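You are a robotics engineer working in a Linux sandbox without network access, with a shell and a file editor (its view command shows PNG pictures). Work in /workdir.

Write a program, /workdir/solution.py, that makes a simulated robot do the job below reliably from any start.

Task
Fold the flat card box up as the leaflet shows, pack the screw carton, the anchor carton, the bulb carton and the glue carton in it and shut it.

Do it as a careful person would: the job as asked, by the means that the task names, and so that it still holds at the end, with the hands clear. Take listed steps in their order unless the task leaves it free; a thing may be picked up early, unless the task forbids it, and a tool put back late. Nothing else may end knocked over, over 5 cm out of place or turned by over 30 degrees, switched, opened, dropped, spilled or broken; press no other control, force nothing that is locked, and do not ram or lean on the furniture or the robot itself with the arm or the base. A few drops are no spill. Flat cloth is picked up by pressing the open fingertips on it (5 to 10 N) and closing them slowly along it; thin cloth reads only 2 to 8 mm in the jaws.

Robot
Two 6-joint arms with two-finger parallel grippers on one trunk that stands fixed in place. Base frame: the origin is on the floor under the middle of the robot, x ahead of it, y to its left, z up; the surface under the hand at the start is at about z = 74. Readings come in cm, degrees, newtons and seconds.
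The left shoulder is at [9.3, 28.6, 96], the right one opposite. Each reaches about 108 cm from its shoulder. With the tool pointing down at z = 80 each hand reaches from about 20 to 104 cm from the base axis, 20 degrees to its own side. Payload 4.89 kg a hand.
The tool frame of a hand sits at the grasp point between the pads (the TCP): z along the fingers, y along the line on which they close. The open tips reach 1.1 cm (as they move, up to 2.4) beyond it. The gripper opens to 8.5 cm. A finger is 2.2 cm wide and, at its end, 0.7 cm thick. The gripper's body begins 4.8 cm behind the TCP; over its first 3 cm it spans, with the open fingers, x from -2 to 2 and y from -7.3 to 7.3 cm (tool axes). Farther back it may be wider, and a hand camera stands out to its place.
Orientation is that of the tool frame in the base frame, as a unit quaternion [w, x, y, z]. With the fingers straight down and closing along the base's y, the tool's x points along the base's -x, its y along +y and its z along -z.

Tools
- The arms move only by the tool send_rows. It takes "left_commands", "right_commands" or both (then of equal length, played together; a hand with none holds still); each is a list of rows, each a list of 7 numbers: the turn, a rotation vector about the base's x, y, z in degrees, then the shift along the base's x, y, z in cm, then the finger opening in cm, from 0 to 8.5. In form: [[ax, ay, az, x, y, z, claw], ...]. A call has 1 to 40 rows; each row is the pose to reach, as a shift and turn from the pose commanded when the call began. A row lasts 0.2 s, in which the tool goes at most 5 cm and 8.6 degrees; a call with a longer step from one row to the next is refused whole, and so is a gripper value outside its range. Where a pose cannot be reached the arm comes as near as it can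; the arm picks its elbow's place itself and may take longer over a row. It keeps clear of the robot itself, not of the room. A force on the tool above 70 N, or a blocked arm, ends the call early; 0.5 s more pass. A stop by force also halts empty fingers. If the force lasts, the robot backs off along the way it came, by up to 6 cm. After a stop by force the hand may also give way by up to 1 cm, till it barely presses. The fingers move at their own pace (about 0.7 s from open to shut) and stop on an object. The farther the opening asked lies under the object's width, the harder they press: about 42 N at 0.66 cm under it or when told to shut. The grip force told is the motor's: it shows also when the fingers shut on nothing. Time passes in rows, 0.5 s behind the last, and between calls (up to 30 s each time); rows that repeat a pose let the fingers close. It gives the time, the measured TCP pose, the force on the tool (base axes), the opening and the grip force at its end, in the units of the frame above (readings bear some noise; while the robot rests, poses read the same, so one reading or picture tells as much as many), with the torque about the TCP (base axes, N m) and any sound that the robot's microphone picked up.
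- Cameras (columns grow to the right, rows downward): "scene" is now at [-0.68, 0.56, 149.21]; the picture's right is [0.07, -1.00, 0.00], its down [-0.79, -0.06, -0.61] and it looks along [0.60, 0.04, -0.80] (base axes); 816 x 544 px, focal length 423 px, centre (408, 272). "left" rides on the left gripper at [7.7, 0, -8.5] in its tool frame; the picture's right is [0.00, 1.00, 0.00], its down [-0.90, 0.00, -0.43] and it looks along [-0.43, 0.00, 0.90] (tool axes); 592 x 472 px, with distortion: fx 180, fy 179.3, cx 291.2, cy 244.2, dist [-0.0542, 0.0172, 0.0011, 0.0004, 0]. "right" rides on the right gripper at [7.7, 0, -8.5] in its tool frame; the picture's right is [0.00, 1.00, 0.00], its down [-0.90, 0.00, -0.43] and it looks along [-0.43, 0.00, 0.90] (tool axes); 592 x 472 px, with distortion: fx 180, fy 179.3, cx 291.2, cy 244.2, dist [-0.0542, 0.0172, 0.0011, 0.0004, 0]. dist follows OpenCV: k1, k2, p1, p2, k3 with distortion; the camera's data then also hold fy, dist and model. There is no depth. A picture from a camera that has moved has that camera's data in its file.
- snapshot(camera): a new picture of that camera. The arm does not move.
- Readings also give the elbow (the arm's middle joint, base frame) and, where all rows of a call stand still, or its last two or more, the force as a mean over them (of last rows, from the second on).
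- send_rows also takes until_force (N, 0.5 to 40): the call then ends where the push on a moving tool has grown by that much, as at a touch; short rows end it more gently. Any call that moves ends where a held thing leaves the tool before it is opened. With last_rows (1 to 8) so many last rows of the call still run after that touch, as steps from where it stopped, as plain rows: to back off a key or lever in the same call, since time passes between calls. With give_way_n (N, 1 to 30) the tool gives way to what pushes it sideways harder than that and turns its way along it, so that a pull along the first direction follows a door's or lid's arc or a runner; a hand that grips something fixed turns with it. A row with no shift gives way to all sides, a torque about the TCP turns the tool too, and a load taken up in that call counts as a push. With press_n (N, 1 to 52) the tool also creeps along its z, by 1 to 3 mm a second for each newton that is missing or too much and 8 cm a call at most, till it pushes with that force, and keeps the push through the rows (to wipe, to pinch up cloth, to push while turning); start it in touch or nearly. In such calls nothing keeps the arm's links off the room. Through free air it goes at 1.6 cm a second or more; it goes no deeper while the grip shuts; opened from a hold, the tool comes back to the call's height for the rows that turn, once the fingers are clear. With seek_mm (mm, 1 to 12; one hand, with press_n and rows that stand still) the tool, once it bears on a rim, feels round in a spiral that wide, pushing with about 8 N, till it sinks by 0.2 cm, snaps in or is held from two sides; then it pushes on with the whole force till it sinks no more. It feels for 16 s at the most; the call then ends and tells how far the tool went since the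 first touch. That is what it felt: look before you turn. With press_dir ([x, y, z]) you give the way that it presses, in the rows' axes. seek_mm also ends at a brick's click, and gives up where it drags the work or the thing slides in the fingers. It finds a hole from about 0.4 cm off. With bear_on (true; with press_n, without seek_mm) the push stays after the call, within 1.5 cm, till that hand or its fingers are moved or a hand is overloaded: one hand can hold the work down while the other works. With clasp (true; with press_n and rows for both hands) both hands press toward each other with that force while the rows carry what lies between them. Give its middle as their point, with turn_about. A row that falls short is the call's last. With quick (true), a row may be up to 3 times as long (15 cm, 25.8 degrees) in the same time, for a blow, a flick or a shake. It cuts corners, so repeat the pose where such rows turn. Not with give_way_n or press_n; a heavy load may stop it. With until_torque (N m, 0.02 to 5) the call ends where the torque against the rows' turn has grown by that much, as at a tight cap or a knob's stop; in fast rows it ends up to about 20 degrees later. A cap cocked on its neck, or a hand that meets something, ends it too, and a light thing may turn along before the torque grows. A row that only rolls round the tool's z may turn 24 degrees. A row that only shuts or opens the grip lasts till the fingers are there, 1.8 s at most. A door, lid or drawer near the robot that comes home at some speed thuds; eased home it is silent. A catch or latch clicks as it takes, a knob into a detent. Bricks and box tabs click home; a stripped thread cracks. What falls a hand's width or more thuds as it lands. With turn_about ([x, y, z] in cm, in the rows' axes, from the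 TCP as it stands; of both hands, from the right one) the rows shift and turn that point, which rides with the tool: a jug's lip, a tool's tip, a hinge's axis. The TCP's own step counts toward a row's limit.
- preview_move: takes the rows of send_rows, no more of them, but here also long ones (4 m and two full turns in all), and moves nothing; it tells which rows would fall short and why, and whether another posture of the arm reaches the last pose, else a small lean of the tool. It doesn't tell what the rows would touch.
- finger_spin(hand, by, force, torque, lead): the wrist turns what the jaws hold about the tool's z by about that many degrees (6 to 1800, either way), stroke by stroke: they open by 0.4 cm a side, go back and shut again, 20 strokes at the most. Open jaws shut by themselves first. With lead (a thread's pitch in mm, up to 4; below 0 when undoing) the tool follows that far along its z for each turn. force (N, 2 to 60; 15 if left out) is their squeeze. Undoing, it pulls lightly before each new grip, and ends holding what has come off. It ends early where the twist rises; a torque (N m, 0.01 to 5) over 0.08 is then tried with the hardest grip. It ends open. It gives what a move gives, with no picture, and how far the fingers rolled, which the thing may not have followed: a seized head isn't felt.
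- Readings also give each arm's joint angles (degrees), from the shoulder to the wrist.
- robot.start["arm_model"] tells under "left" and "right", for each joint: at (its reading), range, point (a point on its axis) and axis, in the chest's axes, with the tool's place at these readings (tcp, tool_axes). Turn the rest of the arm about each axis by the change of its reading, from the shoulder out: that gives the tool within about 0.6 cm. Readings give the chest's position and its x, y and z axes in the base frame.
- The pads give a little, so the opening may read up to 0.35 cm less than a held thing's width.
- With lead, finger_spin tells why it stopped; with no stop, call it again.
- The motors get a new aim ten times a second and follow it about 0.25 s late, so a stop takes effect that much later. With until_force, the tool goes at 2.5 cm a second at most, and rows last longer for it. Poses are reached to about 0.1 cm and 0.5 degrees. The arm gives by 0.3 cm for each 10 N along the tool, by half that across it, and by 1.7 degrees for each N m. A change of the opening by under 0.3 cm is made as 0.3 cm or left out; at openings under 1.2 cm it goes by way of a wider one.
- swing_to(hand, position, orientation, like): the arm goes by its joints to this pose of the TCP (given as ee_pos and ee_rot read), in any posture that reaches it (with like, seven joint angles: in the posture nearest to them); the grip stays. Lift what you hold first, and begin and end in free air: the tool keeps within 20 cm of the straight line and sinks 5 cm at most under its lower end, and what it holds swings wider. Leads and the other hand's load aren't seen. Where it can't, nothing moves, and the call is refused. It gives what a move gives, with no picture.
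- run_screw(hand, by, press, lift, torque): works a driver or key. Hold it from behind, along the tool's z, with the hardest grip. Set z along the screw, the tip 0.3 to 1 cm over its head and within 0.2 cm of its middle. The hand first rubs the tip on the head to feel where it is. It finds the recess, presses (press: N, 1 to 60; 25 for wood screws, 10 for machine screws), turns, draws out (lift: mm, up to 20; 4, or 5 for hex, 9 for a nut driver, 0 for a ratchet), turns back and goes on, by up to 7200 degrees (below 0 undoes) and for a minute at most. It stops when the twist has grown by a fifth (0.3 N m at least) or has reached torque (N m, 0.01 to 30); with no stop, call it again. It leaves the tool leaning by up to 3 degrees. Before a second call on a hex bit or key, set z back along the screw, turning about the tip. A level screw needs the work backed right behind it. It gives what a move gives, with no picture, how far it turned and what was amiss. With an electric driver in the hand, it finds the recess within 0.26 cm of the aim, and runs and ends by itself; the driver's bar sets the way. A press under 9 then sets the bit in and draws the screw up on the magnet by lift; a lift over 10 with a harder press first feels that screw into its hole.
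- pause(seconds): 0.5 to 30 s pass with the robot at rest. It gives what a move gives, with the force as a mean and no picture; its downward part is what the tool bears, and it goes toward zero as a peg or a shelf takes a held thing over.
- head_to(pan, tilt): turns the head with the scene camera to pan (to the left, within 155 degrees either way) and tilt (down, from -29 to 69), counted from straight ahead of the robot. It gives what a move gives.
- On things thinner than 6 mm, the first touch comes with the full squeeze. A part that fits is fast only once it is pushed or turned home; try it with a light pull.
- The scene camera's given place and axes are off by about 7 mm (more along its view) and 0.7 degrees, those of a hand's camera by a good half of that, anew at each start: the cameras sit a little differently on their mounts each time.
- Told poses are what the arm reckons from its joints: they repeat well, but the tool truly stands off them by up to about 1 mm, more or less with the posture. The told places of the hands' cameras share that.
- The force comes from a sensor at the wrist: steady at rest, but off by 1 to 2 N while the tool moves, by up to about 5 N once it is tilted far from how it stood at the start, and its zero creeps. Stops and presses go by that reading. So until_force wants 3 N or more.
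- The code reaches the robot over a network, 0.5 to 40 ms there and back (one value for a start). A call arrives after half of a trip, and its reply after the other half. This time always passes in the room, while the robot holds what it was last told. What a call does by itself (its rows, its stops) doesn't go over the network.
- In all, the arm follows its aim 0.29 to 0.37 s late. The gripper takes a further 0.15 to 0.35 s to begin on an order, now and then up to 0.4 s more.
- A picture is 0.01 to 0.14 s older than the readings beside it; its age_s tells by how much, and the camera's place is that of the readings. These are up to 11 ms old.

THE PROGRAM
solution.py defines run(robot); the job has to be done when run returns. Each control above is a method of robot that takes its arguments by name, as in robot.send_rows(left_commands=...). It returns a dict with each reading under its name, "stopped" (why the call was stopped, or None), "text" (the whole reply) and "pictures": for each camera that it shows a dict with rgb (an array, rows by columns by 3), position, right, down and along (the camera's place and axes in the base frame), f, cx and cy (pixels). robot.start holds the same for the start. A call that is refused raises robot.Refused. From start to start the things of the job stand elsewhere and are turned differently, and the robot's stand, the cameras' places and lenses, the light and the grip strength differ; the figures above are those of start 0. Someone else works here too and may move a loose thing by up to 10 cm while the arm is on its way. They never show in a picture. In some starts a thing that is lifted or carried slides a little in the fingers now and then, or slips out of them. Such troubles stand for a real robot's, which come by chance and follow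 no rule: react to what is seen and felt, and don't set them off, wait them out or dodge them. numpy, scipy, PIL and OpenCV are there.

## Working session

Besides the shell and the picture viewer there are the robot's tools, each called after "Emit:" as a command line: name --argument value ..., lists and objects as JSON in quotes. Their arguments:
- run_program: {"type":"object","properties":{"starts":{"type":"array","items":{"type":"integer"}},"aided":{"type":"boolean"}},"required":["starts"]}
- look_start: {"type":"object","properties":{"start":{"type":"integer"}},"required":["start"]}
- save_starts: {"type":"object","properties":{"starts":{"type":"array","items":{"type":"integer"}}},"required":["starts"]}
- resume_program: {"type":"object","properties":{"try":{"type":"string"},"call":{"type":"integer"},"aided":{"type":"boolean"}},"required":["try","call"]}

Start 0 reads:
clock: 0.0
left_ee_pos: [46.36, 38.17, 107.24]
left_ee_rot: [0.0, 0.0, 1.0, 0.0]
left_ft_force: [0.0, 0.0, 0.0]
left_moment: [0.0, 0.0, 0.0]
left_width: 8.52
left_grip_force: 0.1
left_joint angles: [-13.9, -14.3, 0.0, 112.7, 98.4, 90.0, -13.9]
left_elbow: [-4.0, 38.8, 137.19]
right_ee_pos: [55.16, -10.01, 98.55]
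right_ee_rot: [0.0, 0.0, 1.0, 0.0]
right_ft_force: [0.0, 0.0, 0.0]
right_moment: [0.0, 0.0, 0.0]
right_width: 8.52
right_grip_force: 0.1
right_joint angles: [19.9, 14.5, 0.0, 97.0, 111.5, 90.0, 19.9]
right_elbow: [15.81, -37.7, 137.09]
chest position: [-0.0, -0.0, 95.99]
chest axes: [[1.0, 0.0, 0.0], [0.0, 1.0, 0.0], [0.0, 0.0, 1.0]]
head pan, tilt: [4.1, 52.7]
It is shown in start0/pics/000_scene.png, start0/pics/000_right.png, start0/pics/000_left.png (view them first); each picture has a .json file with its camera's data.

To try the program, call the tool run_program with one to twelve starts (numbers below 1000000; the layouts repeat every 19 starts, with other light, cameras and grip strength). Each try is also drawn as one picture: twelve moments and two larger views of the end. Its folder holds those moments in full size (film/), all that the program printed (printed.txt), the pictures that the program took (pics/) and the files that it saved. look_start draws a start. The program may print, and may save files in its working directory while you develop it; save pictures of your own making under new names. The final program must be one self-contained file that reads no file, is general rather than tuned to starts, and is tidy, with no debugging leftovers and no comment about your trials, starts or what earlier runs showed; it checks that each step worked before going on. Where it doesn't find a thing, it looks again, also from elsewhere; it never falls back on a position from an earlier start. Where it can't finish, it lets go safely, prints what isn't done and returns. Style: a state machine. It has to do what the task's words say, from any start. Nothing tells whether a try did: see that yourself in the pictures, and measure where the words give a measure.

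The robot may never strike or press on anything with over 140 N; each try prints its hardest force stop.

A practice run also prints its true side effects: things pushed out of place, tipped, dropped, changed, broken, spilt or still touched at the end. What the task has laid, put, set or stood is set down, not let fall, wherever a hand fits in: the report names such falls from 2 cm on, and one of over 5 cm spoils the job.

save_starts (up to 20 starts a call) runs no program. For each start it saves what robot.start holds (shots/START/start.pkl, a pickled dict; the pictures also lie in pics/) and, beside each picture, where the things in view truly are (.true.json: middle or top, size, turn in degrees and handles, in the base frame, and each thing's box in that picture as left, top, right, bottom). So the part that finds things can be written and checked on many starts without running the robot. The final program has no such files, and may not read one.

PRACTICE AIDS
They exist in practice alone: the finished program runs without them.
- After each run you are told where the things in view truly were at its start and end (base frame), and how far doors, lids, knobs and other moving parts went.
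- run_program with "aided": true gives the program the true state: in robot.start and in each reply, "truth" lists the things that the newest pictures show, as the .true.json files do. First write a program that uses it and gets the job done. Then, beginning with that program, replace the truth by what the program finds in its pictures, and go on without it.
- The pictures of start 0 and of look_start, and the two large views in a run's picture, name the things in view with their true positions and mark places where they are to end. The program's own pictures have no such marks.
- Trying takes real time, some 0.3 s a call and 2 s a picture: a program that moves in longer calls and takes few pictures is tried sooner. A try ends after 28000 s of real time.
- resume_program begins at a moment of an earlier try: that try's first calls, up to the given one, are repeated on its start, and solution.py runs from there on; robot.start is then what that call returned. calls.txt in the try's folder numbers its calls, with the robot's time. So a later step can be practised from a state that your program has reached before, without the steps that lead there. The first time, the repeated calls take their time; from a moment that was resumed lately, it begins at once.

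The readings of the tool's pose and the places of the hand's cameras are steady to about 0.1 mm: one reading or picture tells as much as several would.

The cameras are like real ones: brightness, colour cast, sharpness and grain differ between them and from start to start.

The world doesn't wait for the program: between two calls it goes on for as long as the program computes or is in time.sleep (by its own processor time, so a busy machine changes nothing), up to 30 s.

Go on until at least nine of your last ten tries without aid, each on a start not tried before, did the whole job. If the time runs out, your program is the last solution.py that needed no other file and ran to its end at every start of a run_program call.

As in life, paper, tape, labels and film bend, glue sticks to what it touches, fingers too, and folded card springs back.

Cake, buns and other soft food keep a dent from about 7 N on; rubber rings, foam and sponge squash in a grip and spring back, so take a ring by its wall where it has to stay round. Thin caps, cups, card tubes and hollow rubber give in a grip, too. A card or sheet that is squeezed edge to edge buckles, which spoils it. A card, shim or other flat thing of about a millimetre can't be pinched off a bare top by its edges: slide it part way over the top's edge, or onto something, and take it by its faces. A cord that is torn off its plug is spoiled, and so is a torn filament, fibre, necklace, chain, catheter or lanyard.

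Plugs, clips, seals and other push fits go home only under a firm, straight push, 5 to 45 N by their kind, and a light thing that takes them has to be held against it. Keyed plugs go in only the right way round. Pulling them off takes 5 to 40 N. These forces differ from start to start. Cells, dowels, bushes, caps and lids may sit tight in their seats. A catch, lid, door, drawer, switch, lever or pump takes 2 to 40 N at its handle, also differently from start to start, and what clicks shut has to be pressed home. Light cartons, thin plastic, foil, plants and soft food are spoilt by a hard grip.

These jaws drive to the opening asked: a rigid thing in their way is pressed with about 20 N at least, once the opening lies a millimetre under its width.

```bash
cd /workdir; ls -laR . | head -50; cat start0/pics/*.json; nproc; free -g; python3 -c "import cv2, scipy, numpy; print(cv2.__version__, scipy.__version__, numpy.__version__)"
```

```text
.:
total 16
drwxr-xr-x  4 agent agent 4096 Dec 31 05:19 .
drwxr-xr-x 22 root  root  4096 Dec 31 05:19 ..
drwxr-xr-x  2 agent agent 4096 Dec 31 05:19 pics
drwxr-xr-x  3 agent agent 4096 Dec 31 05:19 start0

./pics:
total 8
drwxr-xr-x 2 agent agent 4096 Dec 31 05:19 .
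drwxr-xr-x 4 agent agent 4096 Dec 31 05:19 ..

./start0:
total 12
drwxr-xr-x 3 agent agent 4096 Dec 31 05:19 .
drwxr-xr-x 4 agent agent 4096 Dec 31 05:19 ..
drwxr-xr-x 2 agent agent 4096 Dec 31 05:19 pics

./start0/pics:
total 1336
drwxr-xr-x 2 agent agent   4096 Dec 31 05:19 .
drwxr-xr-x 3 agent agent   4096 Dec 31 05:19 ..
-rw-r--r-- 1 agent agent    271 Jan  1  1970 000_left.json
-rw-r--r-- 1 agent agent 380546 Jan  1  1970 000_left.png
-rw-r--r-- 1 agent agent    271 Jan  1  1970 000_right.json
-rw-r--r-- 1 agent agent 409937 Jan  1  1970 000_right.png
-rw-r--r-- 1 agent agent    194 Jan  1  1970 000_scene.json
-rw-r--r-- 1 agent agent 551276 Jan  1  1970 000_scene.png
{"position": [38.75, 38.11, 115.71], "right": [-0.0008, 1.0, 0.0002], "down": [0.9028, 0.0007, 0.4301], "along": [0.4301, 0.0004, -0.9028], "f": 180.0, "cx": 291.2, "cy": 244.2, "fy": 179.3, "dist": [-0.0542, 0.0172, 0.0011, 0.0004, 0], "model": "radial", "age_s": 0.025}{"position": [47.5, -10.05, 106.98], "right": [-0.0005, 1.0, 0.0005], "down": [0.9026, 0.0002, 0.4304], "along": [0.4304, 0.0007, -0.9026], "f": 180.0, "cx": 291.2, "cy": 244.2, "fy": 179.3, "dist": [-0.0542, 0.0172, 0.0011, 0.0004, 0], "model": "radial", "age_s": 0.052}{"position": [-0.68, 0.56, 149.21], "right": [0.0709, -0.9975, 0.0], "down": [-0.7933, -0.0564, -0.6063], "along": [0.6047, 0.043, -0.7953], "f": 423.1, "cx": 408.0, "cy": 272.0, "age_s": 0.028}2
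               total        used        free      shared  buff/cache   available
Mem:               3           0           3           0           0           3
Swap:              0           0           0
4.12.0 1.16.1 2.3.5
```

View /workdir/start0/pics/000_scene.png

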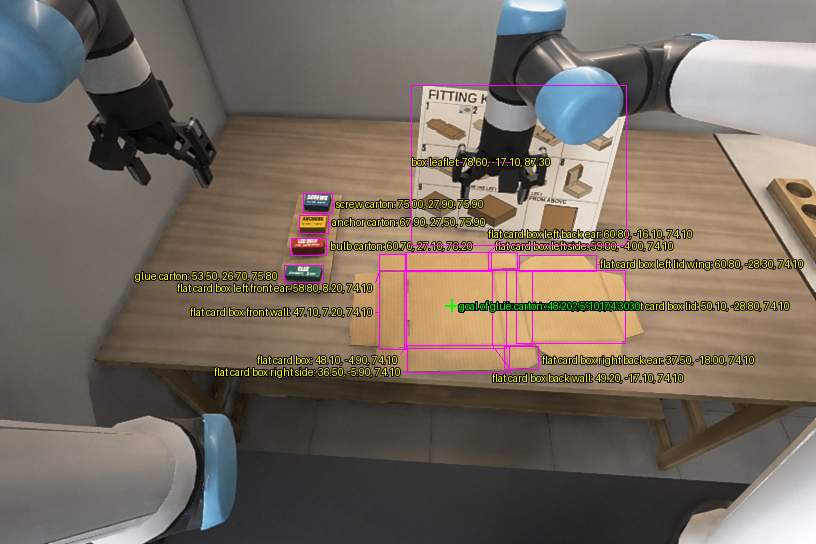

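View /workdir/start0/pics/000_right.png

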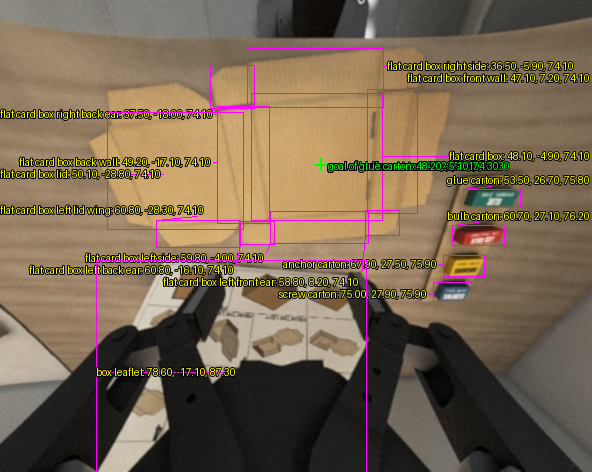

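View /workdir/start0/pics/000_left.png

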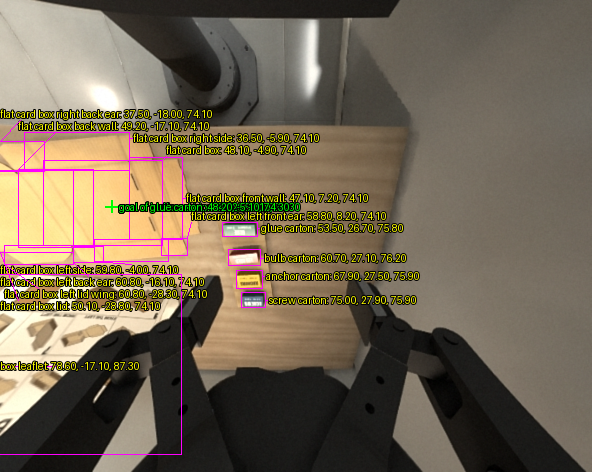

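Emit:
save_starts --starts '[0,1,2,3,4,5,6,7,8,9,10,11,12,13,14,15,16,17,18]'

```text
shots/0: start.pkl, pics/000_scene.true.json, pics/000_right.true.json, pics/000_left.true.json
shots/1: start.pkl, pics/000_scene.true.json, pics/000_right.true.json, pics/000_left.true.json
shots/2: start.pkl, pics/000_scene.true.json, pics/000_right.true.json, pics/000_left.true.json
shots/3: start.pkl, pics/000_scene.true.json, pics/000_right.true.json, pics/000_left.true.json
shots/4: start.pkl, pics/000_scene.true.json, pics/000_right.true.json, pics/000_left.true.json
shots/5: start.pkl, pics/000_scene.true.json, pics/000_right.true.json, pics/000_left.true.json
shots/6: start.pkl, pics/000_scene.true.json, pics/000_right.true.json, pics/000_left.true.json
shots/7: start.pkl, pics/000_scene.true.json, pics/000_right.true.json, pics/000_left.true.json
shots/8: start.pkl, pics/000_scene.true.json, pics/000_right.true.json, pics/000_left.true.json
shots/9: start.pkl, pics/000_scene.true.json, pics/000_right.true.json, pics/000_left.true.json
shots/10: start.pkl, pics/000_scene.true.json, pics/000_right.true.json, pics/000_left.true.json
shots/11: start.pkl, pics/000_scene.true.json, pics/000_right.true.json, pics/000_left.true.json
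shots/12: start.pkl, pics/000_scene.true.json, pics/000_right.true.json, pics/000_left.true.json
shots/13: start.pkl, pics/000_scene.true.json, pics/000_right.true.json, pics/000_left.true.json
shots/14: start.pkl, pics/000_scene.true.json, pics/000_right.true.json, pics/000_left.true.json
shots/15: start.pkl, pics/000_scene.true.json, pics/000_right.true.json, pics/000_left.true.json
shots/16: start.pkl, pics/000_scene.true.json, pics/000_right.true.json, pics/000_left.true.json
shots/17: start.pkl, pics/000_scene.true.json, pics/000_right.true.json, pics/000_left.true.json
shots/18: start.pkl, pics/000_scene.true.json, pics/000_right.true.json, pics/000_left.true.json
```

```bash
cd /workdir; ls shots/0/pics; python3 -c "
import json,pickle
d=json.load(open('shots/0/pics/000_scene.true.json'))
for t in (d if isinstance(d,list) else d.items()): print(t)
s=pickle.load(open('shots/0/start.pkl','rb'))
for k,v in s.items():
    if k!='pictures': print(k,':',v)
for k,v in s['pictures'].items(): print(k,{a:b for a,b in v.items() if a!='rgb'})
"
```

```text
000_left.json
000_left.png
000_left.true.json
000_right.json
000_right.png
000_right.true.json
000_scene.json
000_scene.png
000_scene.true.json
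('time_s', 0.0)
('things', [{'name': 'flat card box', 'centre': [48.1, -4.9, 74.1], 'size': [18.3, 19.3, 0.3], 'yaw': -175.0, 'tilt': 0, 'foot_top_z': [74.0, 74.3], 'box': [404, 270, 506, 348]}, {'name': 'screw carton', 'centre': [75.0, 27.9, 75.9], 'size': [6.0, 4.0, 2.0], 'yaw': -90.0, 'tilt': 0, 'foot_top_z': [74.9, 76.9], 'box': [303, 193, 332, 212]}, {'name': 'flat card box inside', 'top': [48.2, -5.1, 74.3], 'size': [15.6, 15.6], 'yaw': -175.0}, {'name': 'anchor carton', 'centre': [67.9, 27.5, 75.9], 'size': [6.0, 4.0, 2.0], 'yaw': -87.0, 'tilt': 0, 'foot_top_z': [74.9, 76.9], 'box': [299, 215, 328, 233]}, {'name': 'bulb carton', 'centre': [60.7, 27.1, 76.2], 'size': [7.0, 2.6, 2.6], 'yaw': -84.0, 'tilt': 0, 'foot_top_z': [74.9, 77.5], 'box': [291, 238, 326, 255]}, {'name': 'glue carton', 'centre': [53.5, 26.7, 75.8], 'size': [7.5, 2.8, 1.8], 'yaw': -90.0, 'tilt': 0, 'foot_top_z': [74.9, 76.7], 'box': [284, 265, 323, 282]}, {'name': 'flat card box left side', 'centre': [59.8, -4.0, 74.1], 'moves': 'turns', 'axis': [0.08, -1.0, 0.0], 'pivot': [57.3, -4.2, 74.1], 'now': 0.0, 'shut_open': [90.0, 0.0], 'box': [405, 252, 491, 271]}, {'name': 'flat card box left back ear', 'centre': [60.8, -16.1, 74.1], 'handles': [[60.0, -18.4, 74.1]], 'moves': 'turns', 'axis': [-1.0, -0.08, 0.0], 'pivot': [60.6, -13.3, 74.1], 'now': 0.0, 'shut_open': [90.0, 0.0], 'box': [488, 252, 517, 269]}, {'name': 'flat card box back wall', 'centre': [49.2, -17.1, 74.1], 'moves': 'turns', 'axis': [-1.0, -0.08, 0.0], 'pivot': [48.9, -14.6, 74.1], 'now': -0.0, 'shut_open': [90.0, 0.0], 'box': [492, 270, 532, 345]}, {'name': 'box leaflet', 'centre': [78.6, -17.1, 87.3], 'size': [42.0, 19.3, 26.5], 'yaw': -96.0, 'tilt': 0, 'foot_top_z': [74.0, 100.5], 'box': [411, 85, 626, 245]}, {'name': 'flat card box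 left front ear', 'centre': [58.8, 8.2, 74.1], 'handles': [[57.6, 10.4, 74.1]], 'moves': 'turns', 'axis': [1.0, 0.08, 0.0], 'pivot': [59.1, 5.3, 74.1], 'now': -0.0, 'shut_open': [90.0, 0.0], 'box': [379, 254, 406, 271]}, {'name': 'flat card box front wall', 'centre': [47.1, 7.2, 74.1], 'moves': 'turns', 'axis': [1.0, 0.08, 0.0], 'pivot': [47.3, 4.7, 74.1], 'now': -0.0, 'shut_open': [90.0, 0.0], 'box': [379, 271, 406, 349]}, {'name': 'flat card box left lid wing', 'centre': [60.8, -28.3, 74.1], 'handles': [[62.4, -29.3, 74.1]], 'moves': 'turns', 'axis': [0.08, -1.0, 0.0], 'pivot': [58.8, -28.1, 74.1], 'now': 0.0, 'shut_open': [90.0, 0.0], 'box': [519, 255, 596, 271]}, {'name': 'flat card box right side', 'centre': [36.5, -5.9, 74.1], 'moves': 'turns', 'axis': [-0.08, 1.0, 0.0], 'pivot': [39.0, -5.7, 74.1], 'now': 0.0, 'shut_open': [90.0, 0.0], 'box': [407, 345, 509, 372]}, {'name': 'flat card box right back ear', 'centre': [37.5, -18.0, 74.1], 'handles': [[38.1, -20.2, 74.1]], 'moves': 'turns', 'axis': [-1.0, -0.08, 0.0], 'pivot': [37.2, -15.2, 74.1], 'now': 0.0, 'shut_open': [90.0, 0.0], 'box': [504, 346, 538, 369]}, {'name': 'flat card box lid', 'centre': [50.1, -28.8, 74.1], 'moves': 'turns', 'axis': [-1.0, -0.08, 0.0], 'pivot': [49.4, -19.7, 74.1], 'now': 0.0, 'shut_open': [90.0, 0.0], 'box': [516, 270, 625, 343]}])
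stopped : None
text : clock: 0.0
left_ee_pos: [46.36, 38.17, 107.24]
left_ee_rot: [0.0, 0.0, 1.0, 0.0]
left_ft_force: [0.0, 0.0, 0.0]
left_moment: [0.0, 0.0, 0.0]
left_width: 8.52
left_grip_force: 0.1
left_joint angles: [-13.9, -14.3, 0.0, 112.7, 98.4, 90.0, -13.9]
left_elbow: [-4.0, 38.8, 137.19]
right_ee_pos: [55.16, -10.01, 98.55]
right_ee_rot: [0.0, 0.0, 1.0, 0.0]
right_ft_force: [0.0, 0.0, 0.0]
right_moment: [0.0, 0.0, 0.0]
right_width: 8.52
right_grip_force: 0.1
right_joint angles: [19.9, 14.5, 0.0, 97.0, 111.5, 90.0, 19.9]
right_elbow: [15.81, -37.7, 137.09]
chest position: [-0.0, -0.0, 95.99]
chest axes: [[1.0, 0.0, 0.0], [0.0, 1.0, 0.0], [0.0, 0.0, 1.0]]
head pan, tilt: [4.1, 52.7]
clock : 0.0
left_ee_pos : [46.36, 38.17, 107.24]
left_ee_rot : [0.0, 0.0, 1.0, 0.0]
left_ft_force : [0.0, 0.0, 0.0]
left_moment : [0.0, 0.0, 0.0]
left_width : 8.52
left_grip_force : 0.1
left_joint angles : [-13.9, -14.3, 0.0, 112.7, 98.4, 90.0, -13.9]
left_elbow : [-4.0, 38.8, 137.19]
right_ee_pos : [55.16, -10.01, 98.55]
right_ee_rot : [0.0, 0.0, 1.0, 0.0]
right_ft_force : [0.0, 0.0, 0.0]
right_moment : [0.0, 0.0, 0.0]
right_width : 8.52
right_grip_force : 0.1
right_joint angles : [19.9, 14.5, 0.0, 97.0, 111.5, 90.0, 19.9]
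right_elbow : [15.81, -37.7, 137.09]
chest position : [-0.0, -0.0, 95.99]
chest axes : [[1.0, 0.0, 0.0], [0.0, 1.0, 0.0], [0.0, 0.0, 1.0]]
head pan, tilt : [4.1, 52.7]
arm_model : {'left': {'at': [-13.89, -14.3, 0.0, 112.73, 98.38, 89.97, -13.89], 'range': [[-170.0, 170.0], [-95.0, 112.0], [0.0, 0.0], [2.0, 164.0], [-66.0, 273.0], [-170.0, 170.0], [-175.0, 175.0]], 'point': [[6.0, 42.0, 0.0], [9.31, 28.6, 0.0], [9.31, 28.6, 0.0], [-4.02, 38.8, 41.18], [33.62, 48.11, 35.43], [36.67, 35.78, 35.43], [46.37, 38.17, 25.43]], 'axis': [[0.0, 0.0, -1.0], [-0.2401, 0.9708, 0.0], [0.0, 0.0, 0.0], [-0.2401, 0.9708, 0.0], [0.2401, -0.9708, 0.0], [0.9708, 0.2401, -0.0009], [0.0007, 0.0006, 1.0]], 'slides': [False, False, False, False, False, False, False], 'tcp': [46.36, 38.17, 11.22], 'tool_axes': [[-1.0, 0.0, 0.0007], [0.0, 1.0, -0.0006], [-0.0007, -0.0006, -1.0]]}, 'right': {'at': [19.86, 14.51, 0.0, 97.03, 111.54, 90.0, 19.87], 'range': [[-170.0, 170.0], [-95.0, 112.0], [0.0, 0.0], [2.0, 164.0], [-66.0, 273.0], [-170.0, 170.0], [-175.0, 175.0]], 'point': [[6.0, -42.0, 0.0], [1.31, -29.02, 0.0], [1.31, -29.02, 0.0], [15.78, -37.72, 41.14], [50.07, -25.34, 26.75], [45.76, -13.39, 26.75], [55.16, -10.0, 16.75]], 'axis': [[0.0, 0.0, 1.0], [-0.3397, 0.9405, 0.0], [0.0, 0.0, 0.0], [-0.3397, 0.9405, 0.0], [0.3397, -0.9405, 0.0], [-0.9405, -0.3397, 0.0001], [-0.0001, -0.0001, -1.0]], 'slides': [False, False, False, False, False, False, False], 'tcp': [55.16, -10.0, 2.54], 'tool_axes': [[-1.0, 0.0001, 0.0001], [0.0001, 1.0, -0.0001], [-0.0001, -0.0001, -1.0]]}}
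scene {'position': array([ -0.68,   0.56, 149.21]), 'right': array([ 0.0709, -0.9975,  0.    ]), 'down': array([-0.7933, -0.0564, -0.6063]), 'along': array([ 0.6047,  0.043 , -0.7953]), 'f': 423.1, 'cx': 408.0, 'cy': 272.0, 'age_s': 0.028}
right {'position': array([ 47.5 , -10.05, 106.98]), 'right': array([-5.e-04,  1.e+00,  5.e-04]), 'down': array([9.026e-01, 2.000e-04, 4.304e-01]), 'along': array([ 4.304e-01,  7.000e-04, -9.026e-01]), 'f': 180.0, 'cx': 291.2, 'cy': 244.2, 'fy': 179.3, 'dist': array([-0.0542,  0.0172,  0.0011,  0.0004,  0.    ]), 'model': 'radial', 'age_s': 0.052}
left {'position': array([ 38.75,  38.11, 115.71]), 'right': array([-8.e-04,  1.e+00,  2.e-04]), 'down': array([9.028e-01, 7.000e-04, 4.301e-01]), 'along': array([ 4.301e-01,  4.000e-04, -9.028e-01]), 'f': 180.0, 'cx': 291.2, 'cy': 244.2, 'fy': 179.3, 'dist': array([-0.0542,  0.0172,  0.0011,  0.0004,  0.    ]), 'model': 'radial', 'age_s': 0.025}
```

```bash
cd /workdir; mkdir -p dev; python3 -c "
import json,pickle,cv2,numpy as np
ims=[]
for i in range(19):
    s=pickle.load(open(f'shots/{i}/start.pkl','rb'))
    im=s['pictures']['scene']['rgb'][:,:,::-1].copy()
    im=cv2.resize(im,None,fx=0.6,fy=0.6,interpolation=cv2.INTER_AREA)
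    cv2.putText(im,str(i),(5,20),0,0.7,(0,255,0),2)
    ims.append(im)
ims.append(ims[0]*0)
cv2.imwrite('dev/all.png',np.vstack([np.hstack(ims[i:i+4]) for i in range(0,20,4)]))
"
```

```text
(no output)
```

View /workdir/dev/all.png

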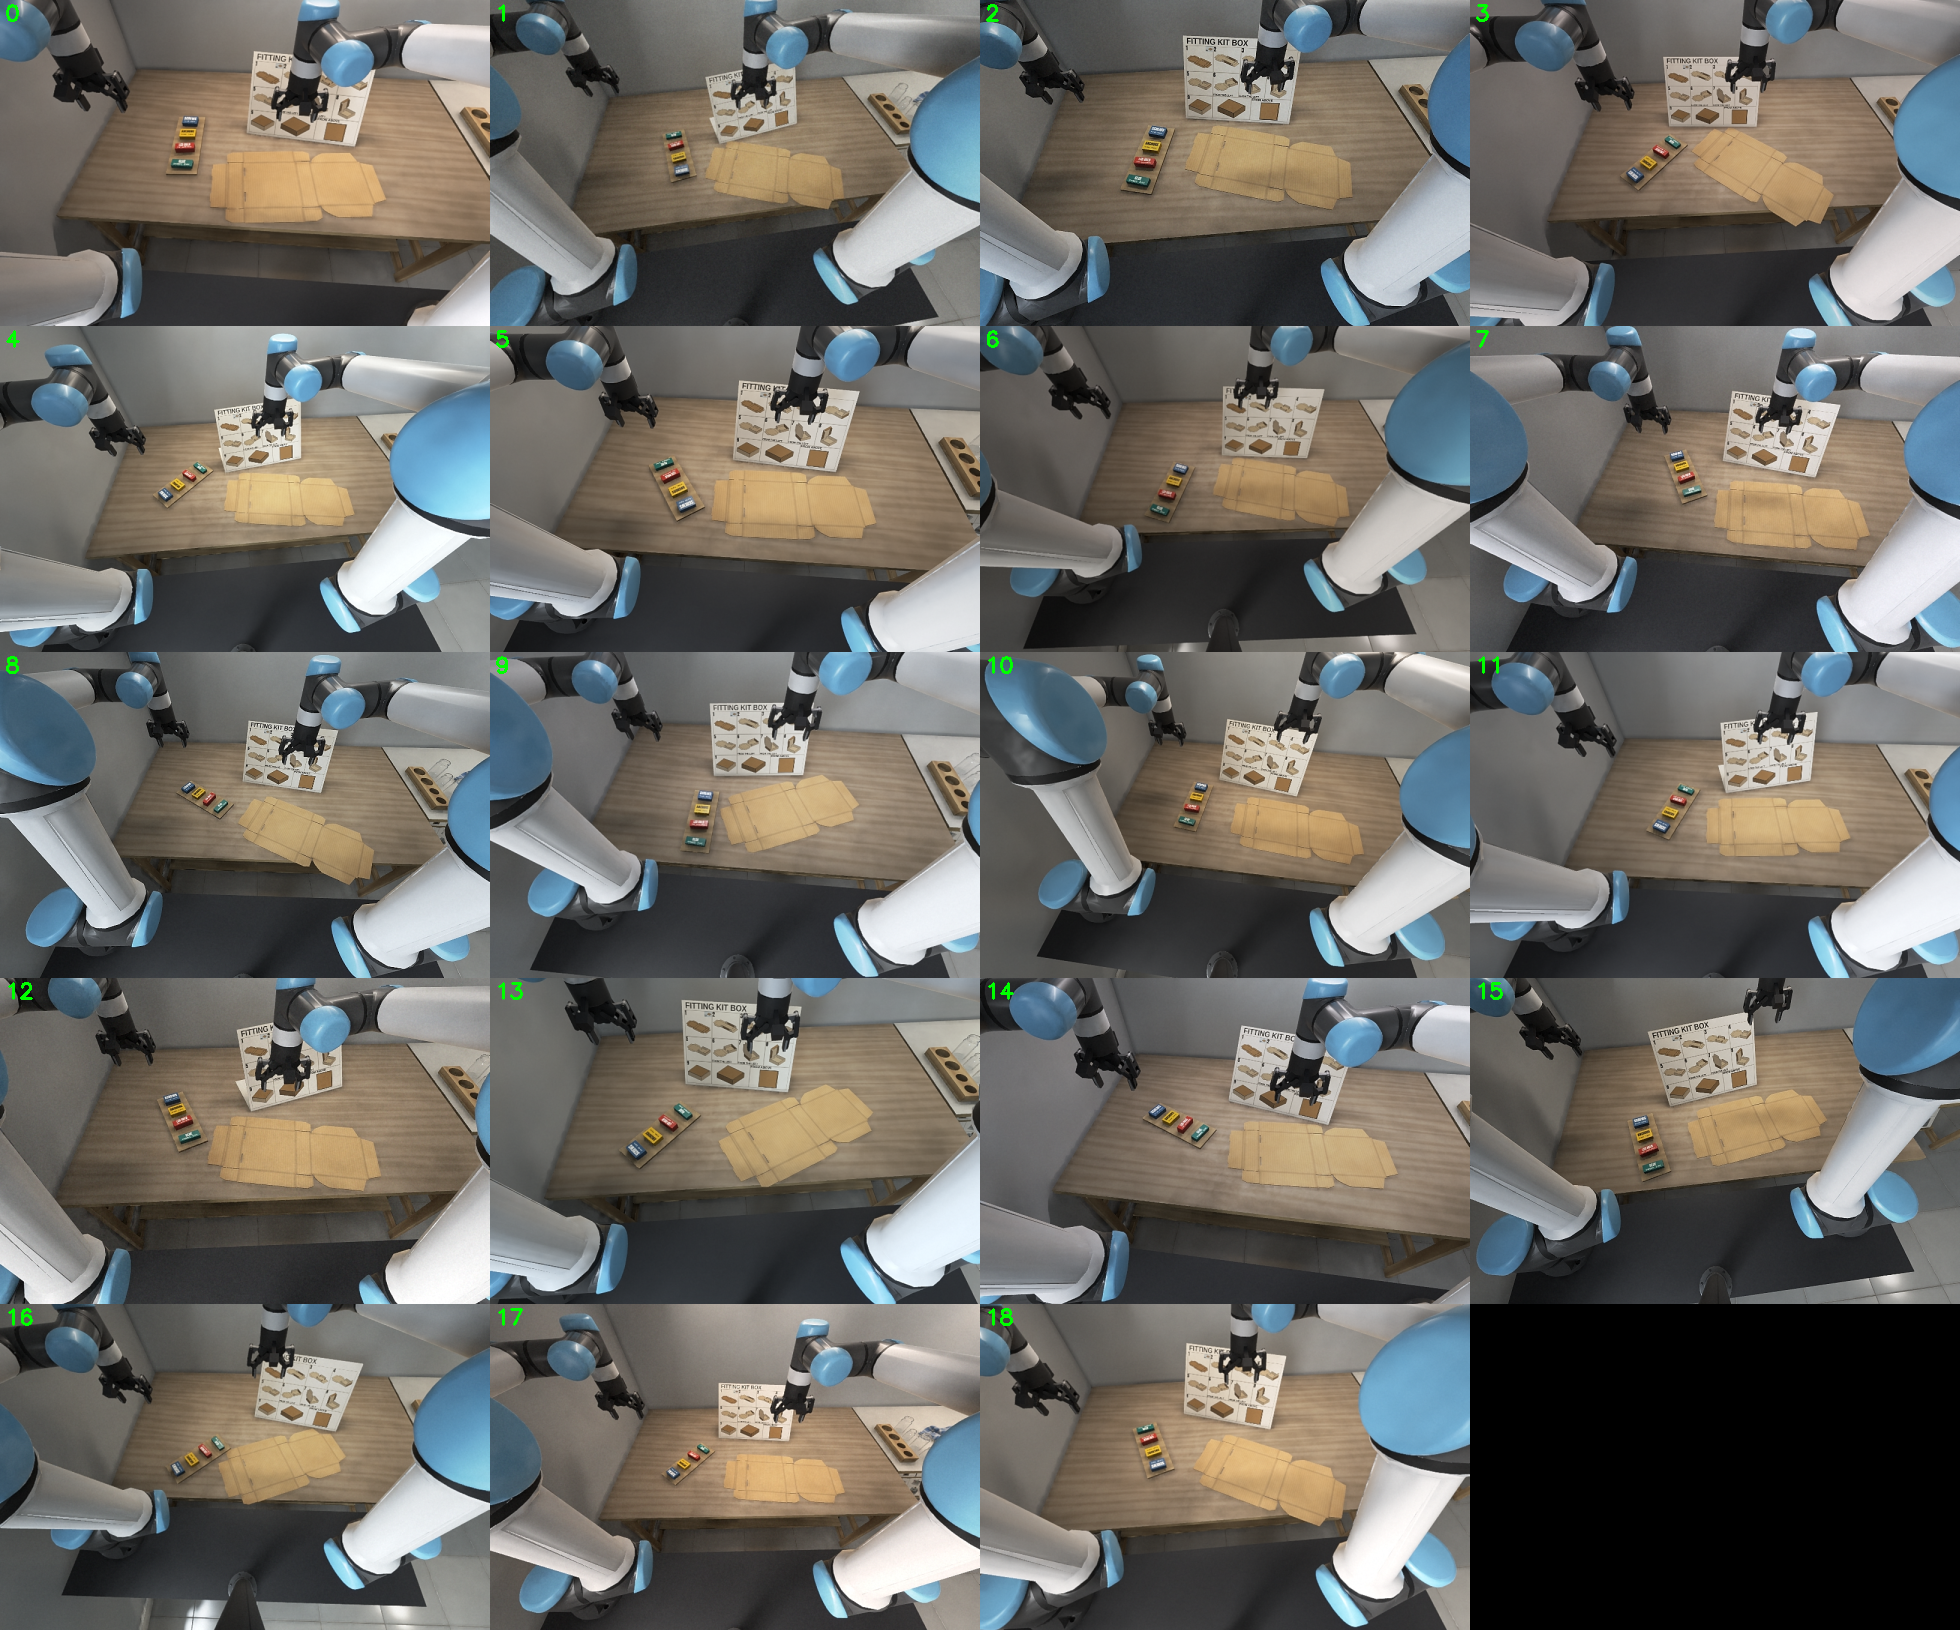

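```bash
cd /workdir; python3 -c "
import json,pickle
names=set()
for i in range(19):
    T={}
    for c in ['scene','left','right']:
        for t in json.load(open(f'shots/{i}/pics/000_{c}.true.json'))['things']:
            T[t['name']]=t
    names|=set(T)
    s=pickle.load(open(f'shots/{i}/start.pkl','rb'))
    b=T['flat card box'];l=T['box leaflet']
    print(i,b['centre'],b['size'],b['yaw'],'| leaf',l['centre'],l['yaw'],'| L',s['left_ee_pos'],'R',s['right_ee_pos'],s['chest position'],s['pictures']['scene']['position'],s['pictures']['scene']['f'],s['head pan, tilt'])
    print('     ',[(n[:4],T[n]['centre'],T[n]['yaw'],T[n]['size']) for n in T if 'carton' in n])
print(names)
"
```

```text
0 [48.1, -4.9, 74.1] [18.3, 19.3, 0.3] -175.0 | leaf [78.6, -17.1, 87.3] -96.0 | L [46.36, 38.17, 107.24] R [55.16, -10.01, 98.55] [-0.0, -0.0, 95.99] [ -0.68   0.56 149.21] 423.1 [4.1, 52.7]
      [('scre', [75.0, 27.9, 75.9], -90.0, [6.0, 4.0, 2.0]), ('anch', [67.9, 27.5, 75.9], -87.0, [6.0, 4.0, 2.0]), ('bulb', [60.7, 27.1, 76.2], -84.0, [7.0, 2.6, 2.6]), ('glue', [53.5, 26.7, 75.8], -90.0, [7.5, 2.8, 1.8])]
1 [46.0, -16.5, 74.1] [18.3, 19.3, 0.3] 161.0 | leaf [76.2, -21.5, 87.3] -79.0 | L [68.46, 37.6, 103.59] R [54.02, -14.94, 103.35] [0.0, 0.0, 95.99] [ -1.03  -1.16 148.86] 334.4 [-8.7, 55.2]
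      [('scre', [48.9, 15.0, 75.9], 98.0, [6.0, 4.0, 2.0]), ('anch', [55.9, 16.4, 75.9], 101.0, [6.0, 4.0, 2.0]), ('bulb', [63.0, 17.7, 76.2], 104.0, [7.0, 2.6, 2.6]), ('glue', [70.1, 19.0, 75.8], 98.0, [7.5, 2.8, 1.8])]
2 [48.2, -12.6, 74.1] [18.3, 19.3, 0.3] 163.0 | leaf [76.7, -13.2, 87.3] -99.0 | L [59.29, 42.19, 97.35] R [56.65, -17.81, 99.35] [-0.01, -0.0, 96.0] [ -1.2   -0.7  148.62] 407.3 [-5.4, 57.0]
      [('scre', [62.6, 19.5, 75.9], -107.0, [6.0, 4.0, 2.0]), ('anch', [55.6, 21.2, 75.9], -104.0, [6.0, 4.0, 2.0]), ('bulb', [48.7, 23.0, 76.2], -101.0, [7.0, 2.6, 2.6]), ('glue', [41.7, 24.7, 75.8], -107.0, [7.5, 2.8, 1.8])]
3 [54.8, -14.4, 74.1] [18.3, 19.3, 0.3] 141.0 | leaf [85.3, -3.9, 87.3] -93.0 | L [54.86, 27.89, 104.97] R [59.36, -14.02, 106.46] [0.0, 0.0, 95.99] [ -0.8   -0.36 149.04] 362.8 [-2.6, 53.9]
      [('scre', [48.7, 28.8, 75.9], 47.0, [6.0, 4.0, 2.0]), ('anch', [54.2, 24.2, 75.9], 50.0, [6.0, 4.0, 2.0]), ('bulb', [59.7, 19.6, 76.2], 53.0, [7.0, 2.6, 2.6]), ('glue', [65.3, 15.0, 75.8], 47.0, [7.5, 2.8, 1.8])]
4 [48.3, -17.5, 74.1] [18.3, 19.3, 0.3] 171.0 | leaf [78.0, -16.4, 87.3] -81.0 | L [51.35, 34.03, 104.09] R [57.59, -16.2, 103.39] [-0.01, 0.01, 95.99] [ -0.85  -0.69 149.01] 325.8 [-5.1, 54.1]
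      [('scre', [52.7, 30.5, 75.9], 42.0, [6.0, 4.0, 2.0]), ('anch', [57.8, 25.4, 75.9], 45.0, [6.0, 4.0, 2.0]), ('bulb', [63.0, 20.4, 76.2], 48.0, [7.0, 2.6, 2.6]), ('glue', [68.1, 15.3, 75.8], 42.0, [7.5, 2.8, 1.8])]
5 [43.6, -9.9, 74.1] [18.3, 19.3, 0.3] -179.0 | leaf [70.5, -17.0, 87.3] -95.0 | L [51.8, 32.73, 101.35] R [54.35, -13.7, 103.48] [0.01, -0.01, 96.01] [ -1.16   0.51 148.66] 388.2 [4.0, 56.8]
      [('scre', [39.4, 19.9, 75.9], 121.0, [6.0, 4.0, 2.0]), ('anch', [45.4, 24.0, 75.9], 124.0, [6.0, 4.0, 2.0]), ('bulb', [51.3, 28.0, 76.2], 127.0, [7.0, 2.6, 2.6]), ('glue', [57.2, 32.1, 75.8], 121.0, [7.5, 2.8, 1.8])]
6 [42.0, -18.3, 74.1] [18.3, 19.3, 0.3] 167.0 | leaf [68.5, -22.6, 87.3] -94.0 | L [51.47, 41.1, 105.88] R [58.75, -12.57, 103.41] [-0.01, -0.01, 96.01] [-1.4500e+00 -1.2000e-01  1.4833e+02] 317.0 [-0.9, 59.3]
      [('scre', [51.3, 18.3, 75.9], -111.0, [6.0, 4.0, 2.0]), ('anch', [44.4, 20.6, 75.9], -108.0, [6.0, 4.0, 2.0]), ('bulb', [37.6, 22.8, 76.2], -105.0, [7.0, 2.6, 2.6]), ('glue', [30.8, 25.1, 75.8], -111.0, [7.5, 2.8, 1.8])]
7 [40.5, -15.7, 74.1] [18.3, 19.3, 0.3] 180.0 | leaf [72.1, -18.5, 87.3] -99.0 | L [55.36, 28.53, 99.65] R [60.3, -14.7, 98.35] [0.02, 0.0, 95.99] [ -1.06   0.65 148.77] 353.1 [4.9, 55.9]
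      [('scre', [65.7, 25.3, 75.9], -65.0, [6.0, 4.0, 2.0]), ('anch', [59.3, 22.0, 75.9], -62.0, [6.0, 4.0, 2.0]), ('bulb', [52.9, 18.7, 76.2], -59.0, [7.0, 2.6, 2.6]), ('glue', [46.5, 15.4, 75.8], -65.0, [7.5, 2.8, 1.8])]
8 [48.0, -17.6, 74.1] [18.3, 19.3, 0.3] 154.0 | leaf [83.1, -19.2, 87.3] -100.0 | L [67.41, 30.66, 103.03] R [56.9, -17.47, 104.3] [-0.01, -0.01, 96.0] [ -0.74   0.23 149.12] 321.9 [1.7, 53.3]
      [('scre', [69.7, 31.1, 75.9], -36.0, [6.0, 4.0, 2.0]), ('anch', [65.8, 25.0, 75.9], -33.0, [6.0, 4.0, 2.0]), ('bulb', [61.9, 19.0, 76.2], -30.0, [7.0, 2.6, 2.6]), ('glue', [58.0, 12.9, 75.8], -36.0, [7.5, 2.8, 1.8])]
9 [46.1, -10.7, 74.1] [18.3, 19.3, 0.3] -158.0 | leaf [76.4, -3.8, 87.3] -85.0 | L [56.76, 37.21, 101.3] R [54.82, -11.69, 106.07] [0.01, 0.0, 95.98] [ -1.35   0.52 148.44] 353.7 [4.2, 58.5]
      [('scre', [51.8, 18.1, 75.9], -94.0, [6.0, 4.0, 2.0]), ('anch', [44.6, 18.3, 75.9], -91.0, [6.0, 4.0, 2.0]), ('bulb', [37.4, 18.4, 76.2], -88.0, [7.0, 2.6, 2.6]), ('glue', [30.2, 18.6, 75.8], -94.0, [7.5, 2.8, 1.8])]
10 [46.2, -18.7, 74.1] [18.3, 19.3, 0.3] 175.0 | leaf [77.6, -10.6, 87.3] -99.0 | L [67.16, 31.99, 98.9] R [62.27, -17.05, 108.12] [0.0, 0.01, 96.0] [ -1.15   0.87 148.7 ] 313.0 [6.7, 56.5]
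      [('scre', [63.6, 20.1, 75.9], -100.0, [6.0, 4.0, 2.0]), ('anch', [56.5, 21.0, 75.9], -97.0, [6.0, 4.0, 2.0]), ('bulb', [49.3, 22.0, 76.2], -94.0, [7.0, 2.6, 2.6]), ('glue', [42.2, 22.9, 75.8], -100.0, [7.5, 2.8, 1.8])]
11 [46.1, -14.9, 74.1] [18.3, 19.3, 0.3] -177.0 | leaf [76.9, -20.4, 87.3] -77.0 | L [49.92, 38.99, 106.41] R [57.86, -16.72, 106.77] [0.0, -0.01, 95.99] [ -0.95   0.35 148.86] 345.6 [2.6, 55.2]
      [('scre', [42.4, 24.0, 75.9], 66.0, [6.0, 4.0, 2.0]), ('anch', [49.2, 21.5, 75.9], 69.0, [6.0, 4.0, 2.0]), ('bulb', [55.9, 19.0, 76.2], 72.0, [7.0, 2.6, 2.6]), ('glue', [62.6, 16.4, 75.8], 66.0, [7.5, 2.8, 1.8])]Traceback (most recent call last):
  File "<string>", line 11, in <module>
    b=T['flat card box'];l=T['box leaflet']
                           ~^^^^^^^^^^^^^^^
KeyError: 'box leaflet'
```

```bash
cd /workdir; python3 -c "
import json,pickle
names=set()
for i in range(19):
    T={}
    for c in ['scene','left','right']:
        for t in json.load(open(f'shots/{i}/pics/000_{c}.true.json'))['things']:
            T[t['name']]=t
    names|=set(T)
    if i<12: continue
    s=pickle.load(open(f'shots/{i}/start.pkl','rb'))
    b=T['flat card box'];l=T.get('box leaflet',{'centre':0,'yaw':0})
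    print(i,b['centre'],b['size'],b['yaw'],'| leaf',l['centre'],l['yaw'])
    print('     ',[(n[:4],T[n]['centre'][:2],T[n]['yaw']) for n in T if 'carton' in n])
print(names)
"
cat > solution.py <<'E'
import numpy as np, pickle
from scipy.spatial.transform import Rotation as R
def run(robot):
    for t in robot.start['truth']['things'] if isinstance(robot.start['truth'],dict) else robot.start['truth']: print(t)
    st={}
    for h in ('left','right'):
        q=robot.start[h+'_ee_rot']
        st[h]=[np.array(robot.start[h+'_ee_pos']),R.from_quat([q[1],q[2],q[3],q[0]])]
    def go(h,p,r,w=8.5):
        p0,r0=st[h]; d=np.array(p)-p0; rv=(r*r0.inv()).as_rotvec(degrees=True)
        n=int(max(np.linalg.norm(d)/4,np.linalg.norm(rv)/8))+1
        rows=[[*(rv*k/n),*(d*k/n),w] for k in range(1,n+1)]
        rep=robot.send_rows(**{h+'_commands':rows})
        st[h]=[np.array(p,float),r]
        print(rep['text']); print(rep['pictures'].keys())
        return rep
    def ori(z,x):
        z=np.array(z,float);z/=np.linalg.norm(z);x=np.array(x,float);x-=z*(x@z);x/=np.linalg.norm(x)
        return R.from_matrix(np.c_[x,np.cross(z,x),z])
    D=ori([0,0,-1],[-1,0,0])
    pics=[]
    def snap(c):
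        r=robot.snapshot(camera=c); pics.append(r['pictures'][c]); print([t['name'] for t in r['truth']])
    for p in [(50,10,83),(50,-5,86),(50,-17,83),(50,-35,83),(56,8,79),(44,8,79),(57,-38,79),(46,-38,79)]:
        go('right',p,D); snap('right')
    go('right',(55,-15,100),D)
    F=ori([1,-0.1,-0.1],[0,0,1])
    for p in [(60,-15.5,90),(68,-7,89),(66,-26,89),(66,-26,84),(67,-16,84),(68,-7,84)]:
        go('right',p,F); snap('right')
    go('right',(50,-15,105),D)
    go('right',(45,-55,105),D)
    snap('scene')
    pickle.dump(pics,open('pics.pkl','wb'))
E
```

```text
12 [50.4, -10.4, 74.1] [18.3, 19.3, 0.3] 171.0 | leaf 0 0
      [('scre', [75.3, 26.7], -68.0), ('anch', [68.7, 23.7], -65.0), ('bulb', [62.2, 20.7], -62.0), ('glue', [55.6, 17.7], -68.0)]
13 [44.4, -18.8, 74.1] [18.3, 19.3, 0.3] -156.0 | leaf [78.5, -6.4, 87.3] -100.0
      [('scre', [41.4, 30.9], 43.0), ('anch', [46.6, 25.9], 46.0), ('bulb', [51.8, 20.9], 49.0), ('glue', [57.0, 15.9], 43.0)]
14 [57.0, -13.6, 74.1] [18.3, 19.3, 0.3] -177.0 | leaf 0 0
      [('scre', [70.0, 38.0], -28.0), ('anch', [66.9, 31.5], -25.0), ('bulb', [63.9, 24.9], -22.0), ('glue', [60.8, 18.4], -28.0)]
15 [44.1, -16.2, 74.1] [18.3, 19.3, 0.3] -171.0 | leaf [72.3, -6.2, 87.3] -79.0
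      [('scre', [50.9, 24.5], -78.0), ('anch', [44.0, 22.6], -75.0), ('bulb', [37.1, 20.7], -72.0), ('glue', [30.1, 18.8], -78.0)]
16 [37.6, -9.3, 74.1] [18.3, 19.3, 0.3] -160.0 | leaf [72.4, -26.4, 87.3] -102.0
      [('scre', [34.4, 30.0], 38.0), ('anch', [39.1, 24.5], 41.0), ('bulb', [43.9, 19.1], 44.0), ('glue', [48.6, 13.6], 38.0)]
17 [53.3, -17.1, 74.1] [18.3, 19.3, 0.3] 175.0 | leaf 0 0
      [('scre', [54.7, 29.4], 48.0), ('anch', [60.3, 24.9], 51.0), ('bulb', [65.8, 20.4], 54.0), ('glue', [71.4, 15.8], 48.0)]
18 [47.6, -13.6, 74.1] [18.3, 19.3, 0.3] 152.0 | leaf [84.1, -10.2, 87.3] -109.0
      [('scre', [51.4, 22.2], 107.0), ('anch', [58.1, 24.6], 110.0), ('bulb', [64.9, 27.0], 113.0), ('glue', [71.7, 29.5], 107.0)]
{'goods board', 'flat card box lid flap', 'flat card box left side', 'bulb carton', 'flat card box left back ear', 'flat card box left lid wing', 'flat card box right front ear', 'flat card box back wall', 'box leaflet', 'flat card box', 'flat card box inside', 'flat card box front wall', 'flat card box right back ear', 'flat card box lid', 'flat card box wall top', 'flat card box left front ear', 'screw carton', 'anchor carton', 'flat card box right side', 'flat card box inner wall', 'glue carton'}
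```

Emit:
run_program --starts '[0]' --aided true

```text
start 0: the program ran to its end; ended at 35 s after 32 calls; force stops 0; side effects: none; picture: runs/002_start0/film.png
truly, at the start (base frame, cm): flat card box middle [48.1, -4.9, 74.1], turned -175.0 degrees; screw carton middle [75.0, 27.9, 75.9], turned -90.0 degrees; flat card box inside top [48.2, -5.1, 74.3], turned -175.0 degrees; anchor carton middle [67.9, 27.5, 75.9], turned -87.0 degrees; bulb carton middle [60.7, 27.1, 76.2], turned -84.0 degrees; glue carton middle [53.5, 26.7, 75.8], turned -90.0 degrees; flat card box left side middle [59.8, -4.0, 74.1], turned to 0.0 degrees (shut 90.0, open 0.0); flat card box left back ear middle [60.8, -16.1, 74.1], turned to 0.0 degrees (shut 90.0, open 0.0); flat card box back wall middle [49.2, -17.1, 74.1], turned to -0.0 degrees (shut 90.0, open 0.0); box leaflet middle [78.6, -17.1, 87.3], turned -96.0 degrees; flat card box left front ear middle [58.8, 8.2, 74.1], turned to -0.0 degrees (shut 90.0, open 0.0); flat card box front wall middle [47.1, 7.2, 74.1], turned to -0.0 degrees (shut 90.0, open 0.0); flat card box left lid wing middle [60.8, -28.3, 74.1], turned to 0.0 degrees (shut 90.0, open 0.0); flat card box right side middle [36.5, -5.9, 74.1], turned to 0.0 degrees (shut 90.0, open 0.0); flat card box right back ear middle [37.5, -18.0, 74.1], turned to 0.0 degrees (shut 90.0, open 0.0); flat card box lid middle [50.1, -28.8, 74.1], turned to 0.0 degrees (shut 90.0, open 0.0)
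truly, at the end (base frame, cm): flat card box middle [48.1, -4.9, 74.1], turned -175.0 degrees; screw carton middle [75.0, 27.9, 75.9], turned -90.0 degrees; flat card box inside top [48.2, -5.1, 74.3], turned -175.0 degrees; anchor carton middle [67.9, 27.5, 75.9], turned -87.0 degrees; bulb carton middle [60.7, 27.1, 76.2], turned -84.0 degrees; glue carton middle [53.5, 26.7, 75.8], turned -90.0 degrees; flat card box lid flap middle [51.0, -40.0, 74.1], turned to 0.0 degrees (shut 90.0, open 0.0); flat card box right lid wing middle [39.5, -30.0, 74.1], turned to 0.0 degrees (shut 90.0, open 0.0); flat card box lid middle [50.1, -28.8, 74.1], turned to 0.0 degrees (shut 90.0, open 0.0); goods board middle [64.3, 27.3, 74.4], turned -87.0 degrees; flat card box left lid wing middle [60.8, -28.3, 74.1], turned to 0.0 degrees (shut 90.0, open 0.0); flat card box right back ear middle [37.5, -18.0, 74.1], turned to 0.0 degrees (shut 90.0, open 0.0); flat card box back wall middle [49.2, -17.1, 74.1], turned to -0.0 degrees (shut 90.0, open 0.0); flat card box inner wall middle [46.7, 13.0, 74.1], turned to 0.0 degrees (shut 90.0, open 0.0); flat card box wall top middle [46.9, 10.1, 74.1], turned to -0.0 degrees (shut 90.0, open 0.0); flat card box left back ear middle [60.8, -16.1, 74.1], turned to 0.0 degrees (shut 90.0, open 0.0)
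truly, parts that move: flat card box left side turns from 90 (shut) to 0 (open) degrees: 0 at the start, 0 to 0 on the way, 0 at the end; flat card box left back ear turns from 90 (shut) to 0 (open) degrees: 0 at the start, 0 to 0 on the way, 0 at the end; flat card box back wall turns from 90 (shut) to 0 (open) degrees: -0 at the start, -0 to -0 on the way, -0 at the end; flat card box left front ear turns from 90 (shut) to 0 (open) degrees: -0 at the start, -0 to -0 on the way, -0 at the end; flat card box front wall turns from 90 (shut) to 0 (open) degrees: -0 at the start, -0 to -0 on the way, -0 at the end; flat card box left lid wing turns from 90 (shut) to 0 (open) degrees: 0 at the start, 0 to 0 on the way, 0 at the end; flat card box right side turns from 90 (shut) to 0 (open) degrees: 0 at the start, 0 to 0 on the way, 0 at the end; flat card box right back ear turns from 90 (shut) to 0 (open) degrees: 0 at the start, 0 to 0 on the way, 0 at the end
he tool's z of: [70.0, -20.0]
chest position: [-0.01, 0.01, 95.99]
chest axes: [[1.0, 0.0001, 0.0001], [-0.0001, 1.0, -0.0001], [-0.0001, 0.0001, 1.0]]
head pan, tilt: [4.1, 52.7]
dict_keys([])
['flat card box', 'screw carton', 'flat card box inside', 'anchor carton', 'bulb carton', 'glue carton', 'flat card box left front ear', 'flat card box left side', 'goods board', 'flat card box front wall', 'flat card box wall top', 'flat card box inner wall', 'box leaflet', 'flat card box left back ear', 'flat card box back wall', 'flat card box right front ear']
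clock: 32.2
left_ee_pos: [46.36, 38.16, 107.24]
left_ee_rot: [0.0, 0.0, 1.0, -0.001]
left_ft_force: [0.2, -0.1, -0.4]
left_moment: [0.02, 0.04, 0.0]
left_width: 8.52
left_grip_force: 0.1
left_joint angles: [-13.9, -14.3, 0.0, 112.7, 98.4, 90.0, -13.9]
left_elbow: [-4.0, 38.8, 137.19]
right_ee_pos: [49.86, 1.09, 108.5]
right_ee_rot: [0.015, 0.384, 0.855, 0.35]
right_ft_force: [-1.2, -0.9, 0.5]
right_moment: [0.05, -0.09, -0.1]
right_width: 8.52
right_grip_force: 0.1
right_joint angles: [21.5, 1.5, 0.0, 114.3, 148.8, 64.1, 77.7]
right_elbow: [6.8, -40.89, 138.51]
right joints allow a turn about the tool's z of: [90.0, -250.0]
chest position: [-0.01, -0.0, 95.99]
chest axes: [[1.0, -0.0001, 0.0], [0.0001, 1.0, 0.0], [0.0, 0.0, 1.0]]
head pan, tilt: [4.1, 52.7]
dict_keys([])
clock: 35.0
left_ee_pos: [46.37, 38.16, 107.24]
left_ee_rot: [0.0, 0.0, 1.0, -0.001]
left_ft_force: [0.3, 0.0, -0.5]
left_moment: [0.01, 0.05, 0.01]
left_width: 8.52
left_grip_force: 0.0
left_joint angles: [-13.9, -14.3, 0.0, 112.7, 98.4, 90.0, -13.9]
left_elbow: [-4.0, 38.8, 137.19]
right_ee_pos: [44.88, -38.88, 108.56]
right_ee_rot: [0.016, 0.383, 0.855, 0.349]
right_ft_force: [-0.9, -0.4, 0.4]
right_moment: [0.02, -0.08, -0.09]
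right_width: 8.52
right_grip_force: 0.1
right_joint angles: [-42.7, -24.7, 0.0, 122.7, 84.6, 50.9, 0.8]
right_elbow: [-6.61, -29.48, 134.62]
right joints allow a turn about the tool's z of: [170.0, -170.0]
chest position: [-0.0, -0.0, 95.99]
chest axes: [[1.0, 0.0, 0.0], [0.0, 1.0, 0.0], [0.0, 0.0, 1.0]]
head pan, tilt: [4.1, 52.7]
dict_keys([])
['flat card box', 'screw carton', 'flat card box inside', 'anchor carton', 'bulb carton', 'glue carton', 'flat card box lid flap', 'flat card box right lid wing', 'flat card box lid', 'goods board', 'flat card box left lid wing', 'flat card box right back ear', 'flat card box back wall', 'flat card box inner wall', 'flat card box wall top', 'flat card box left back ear']
```

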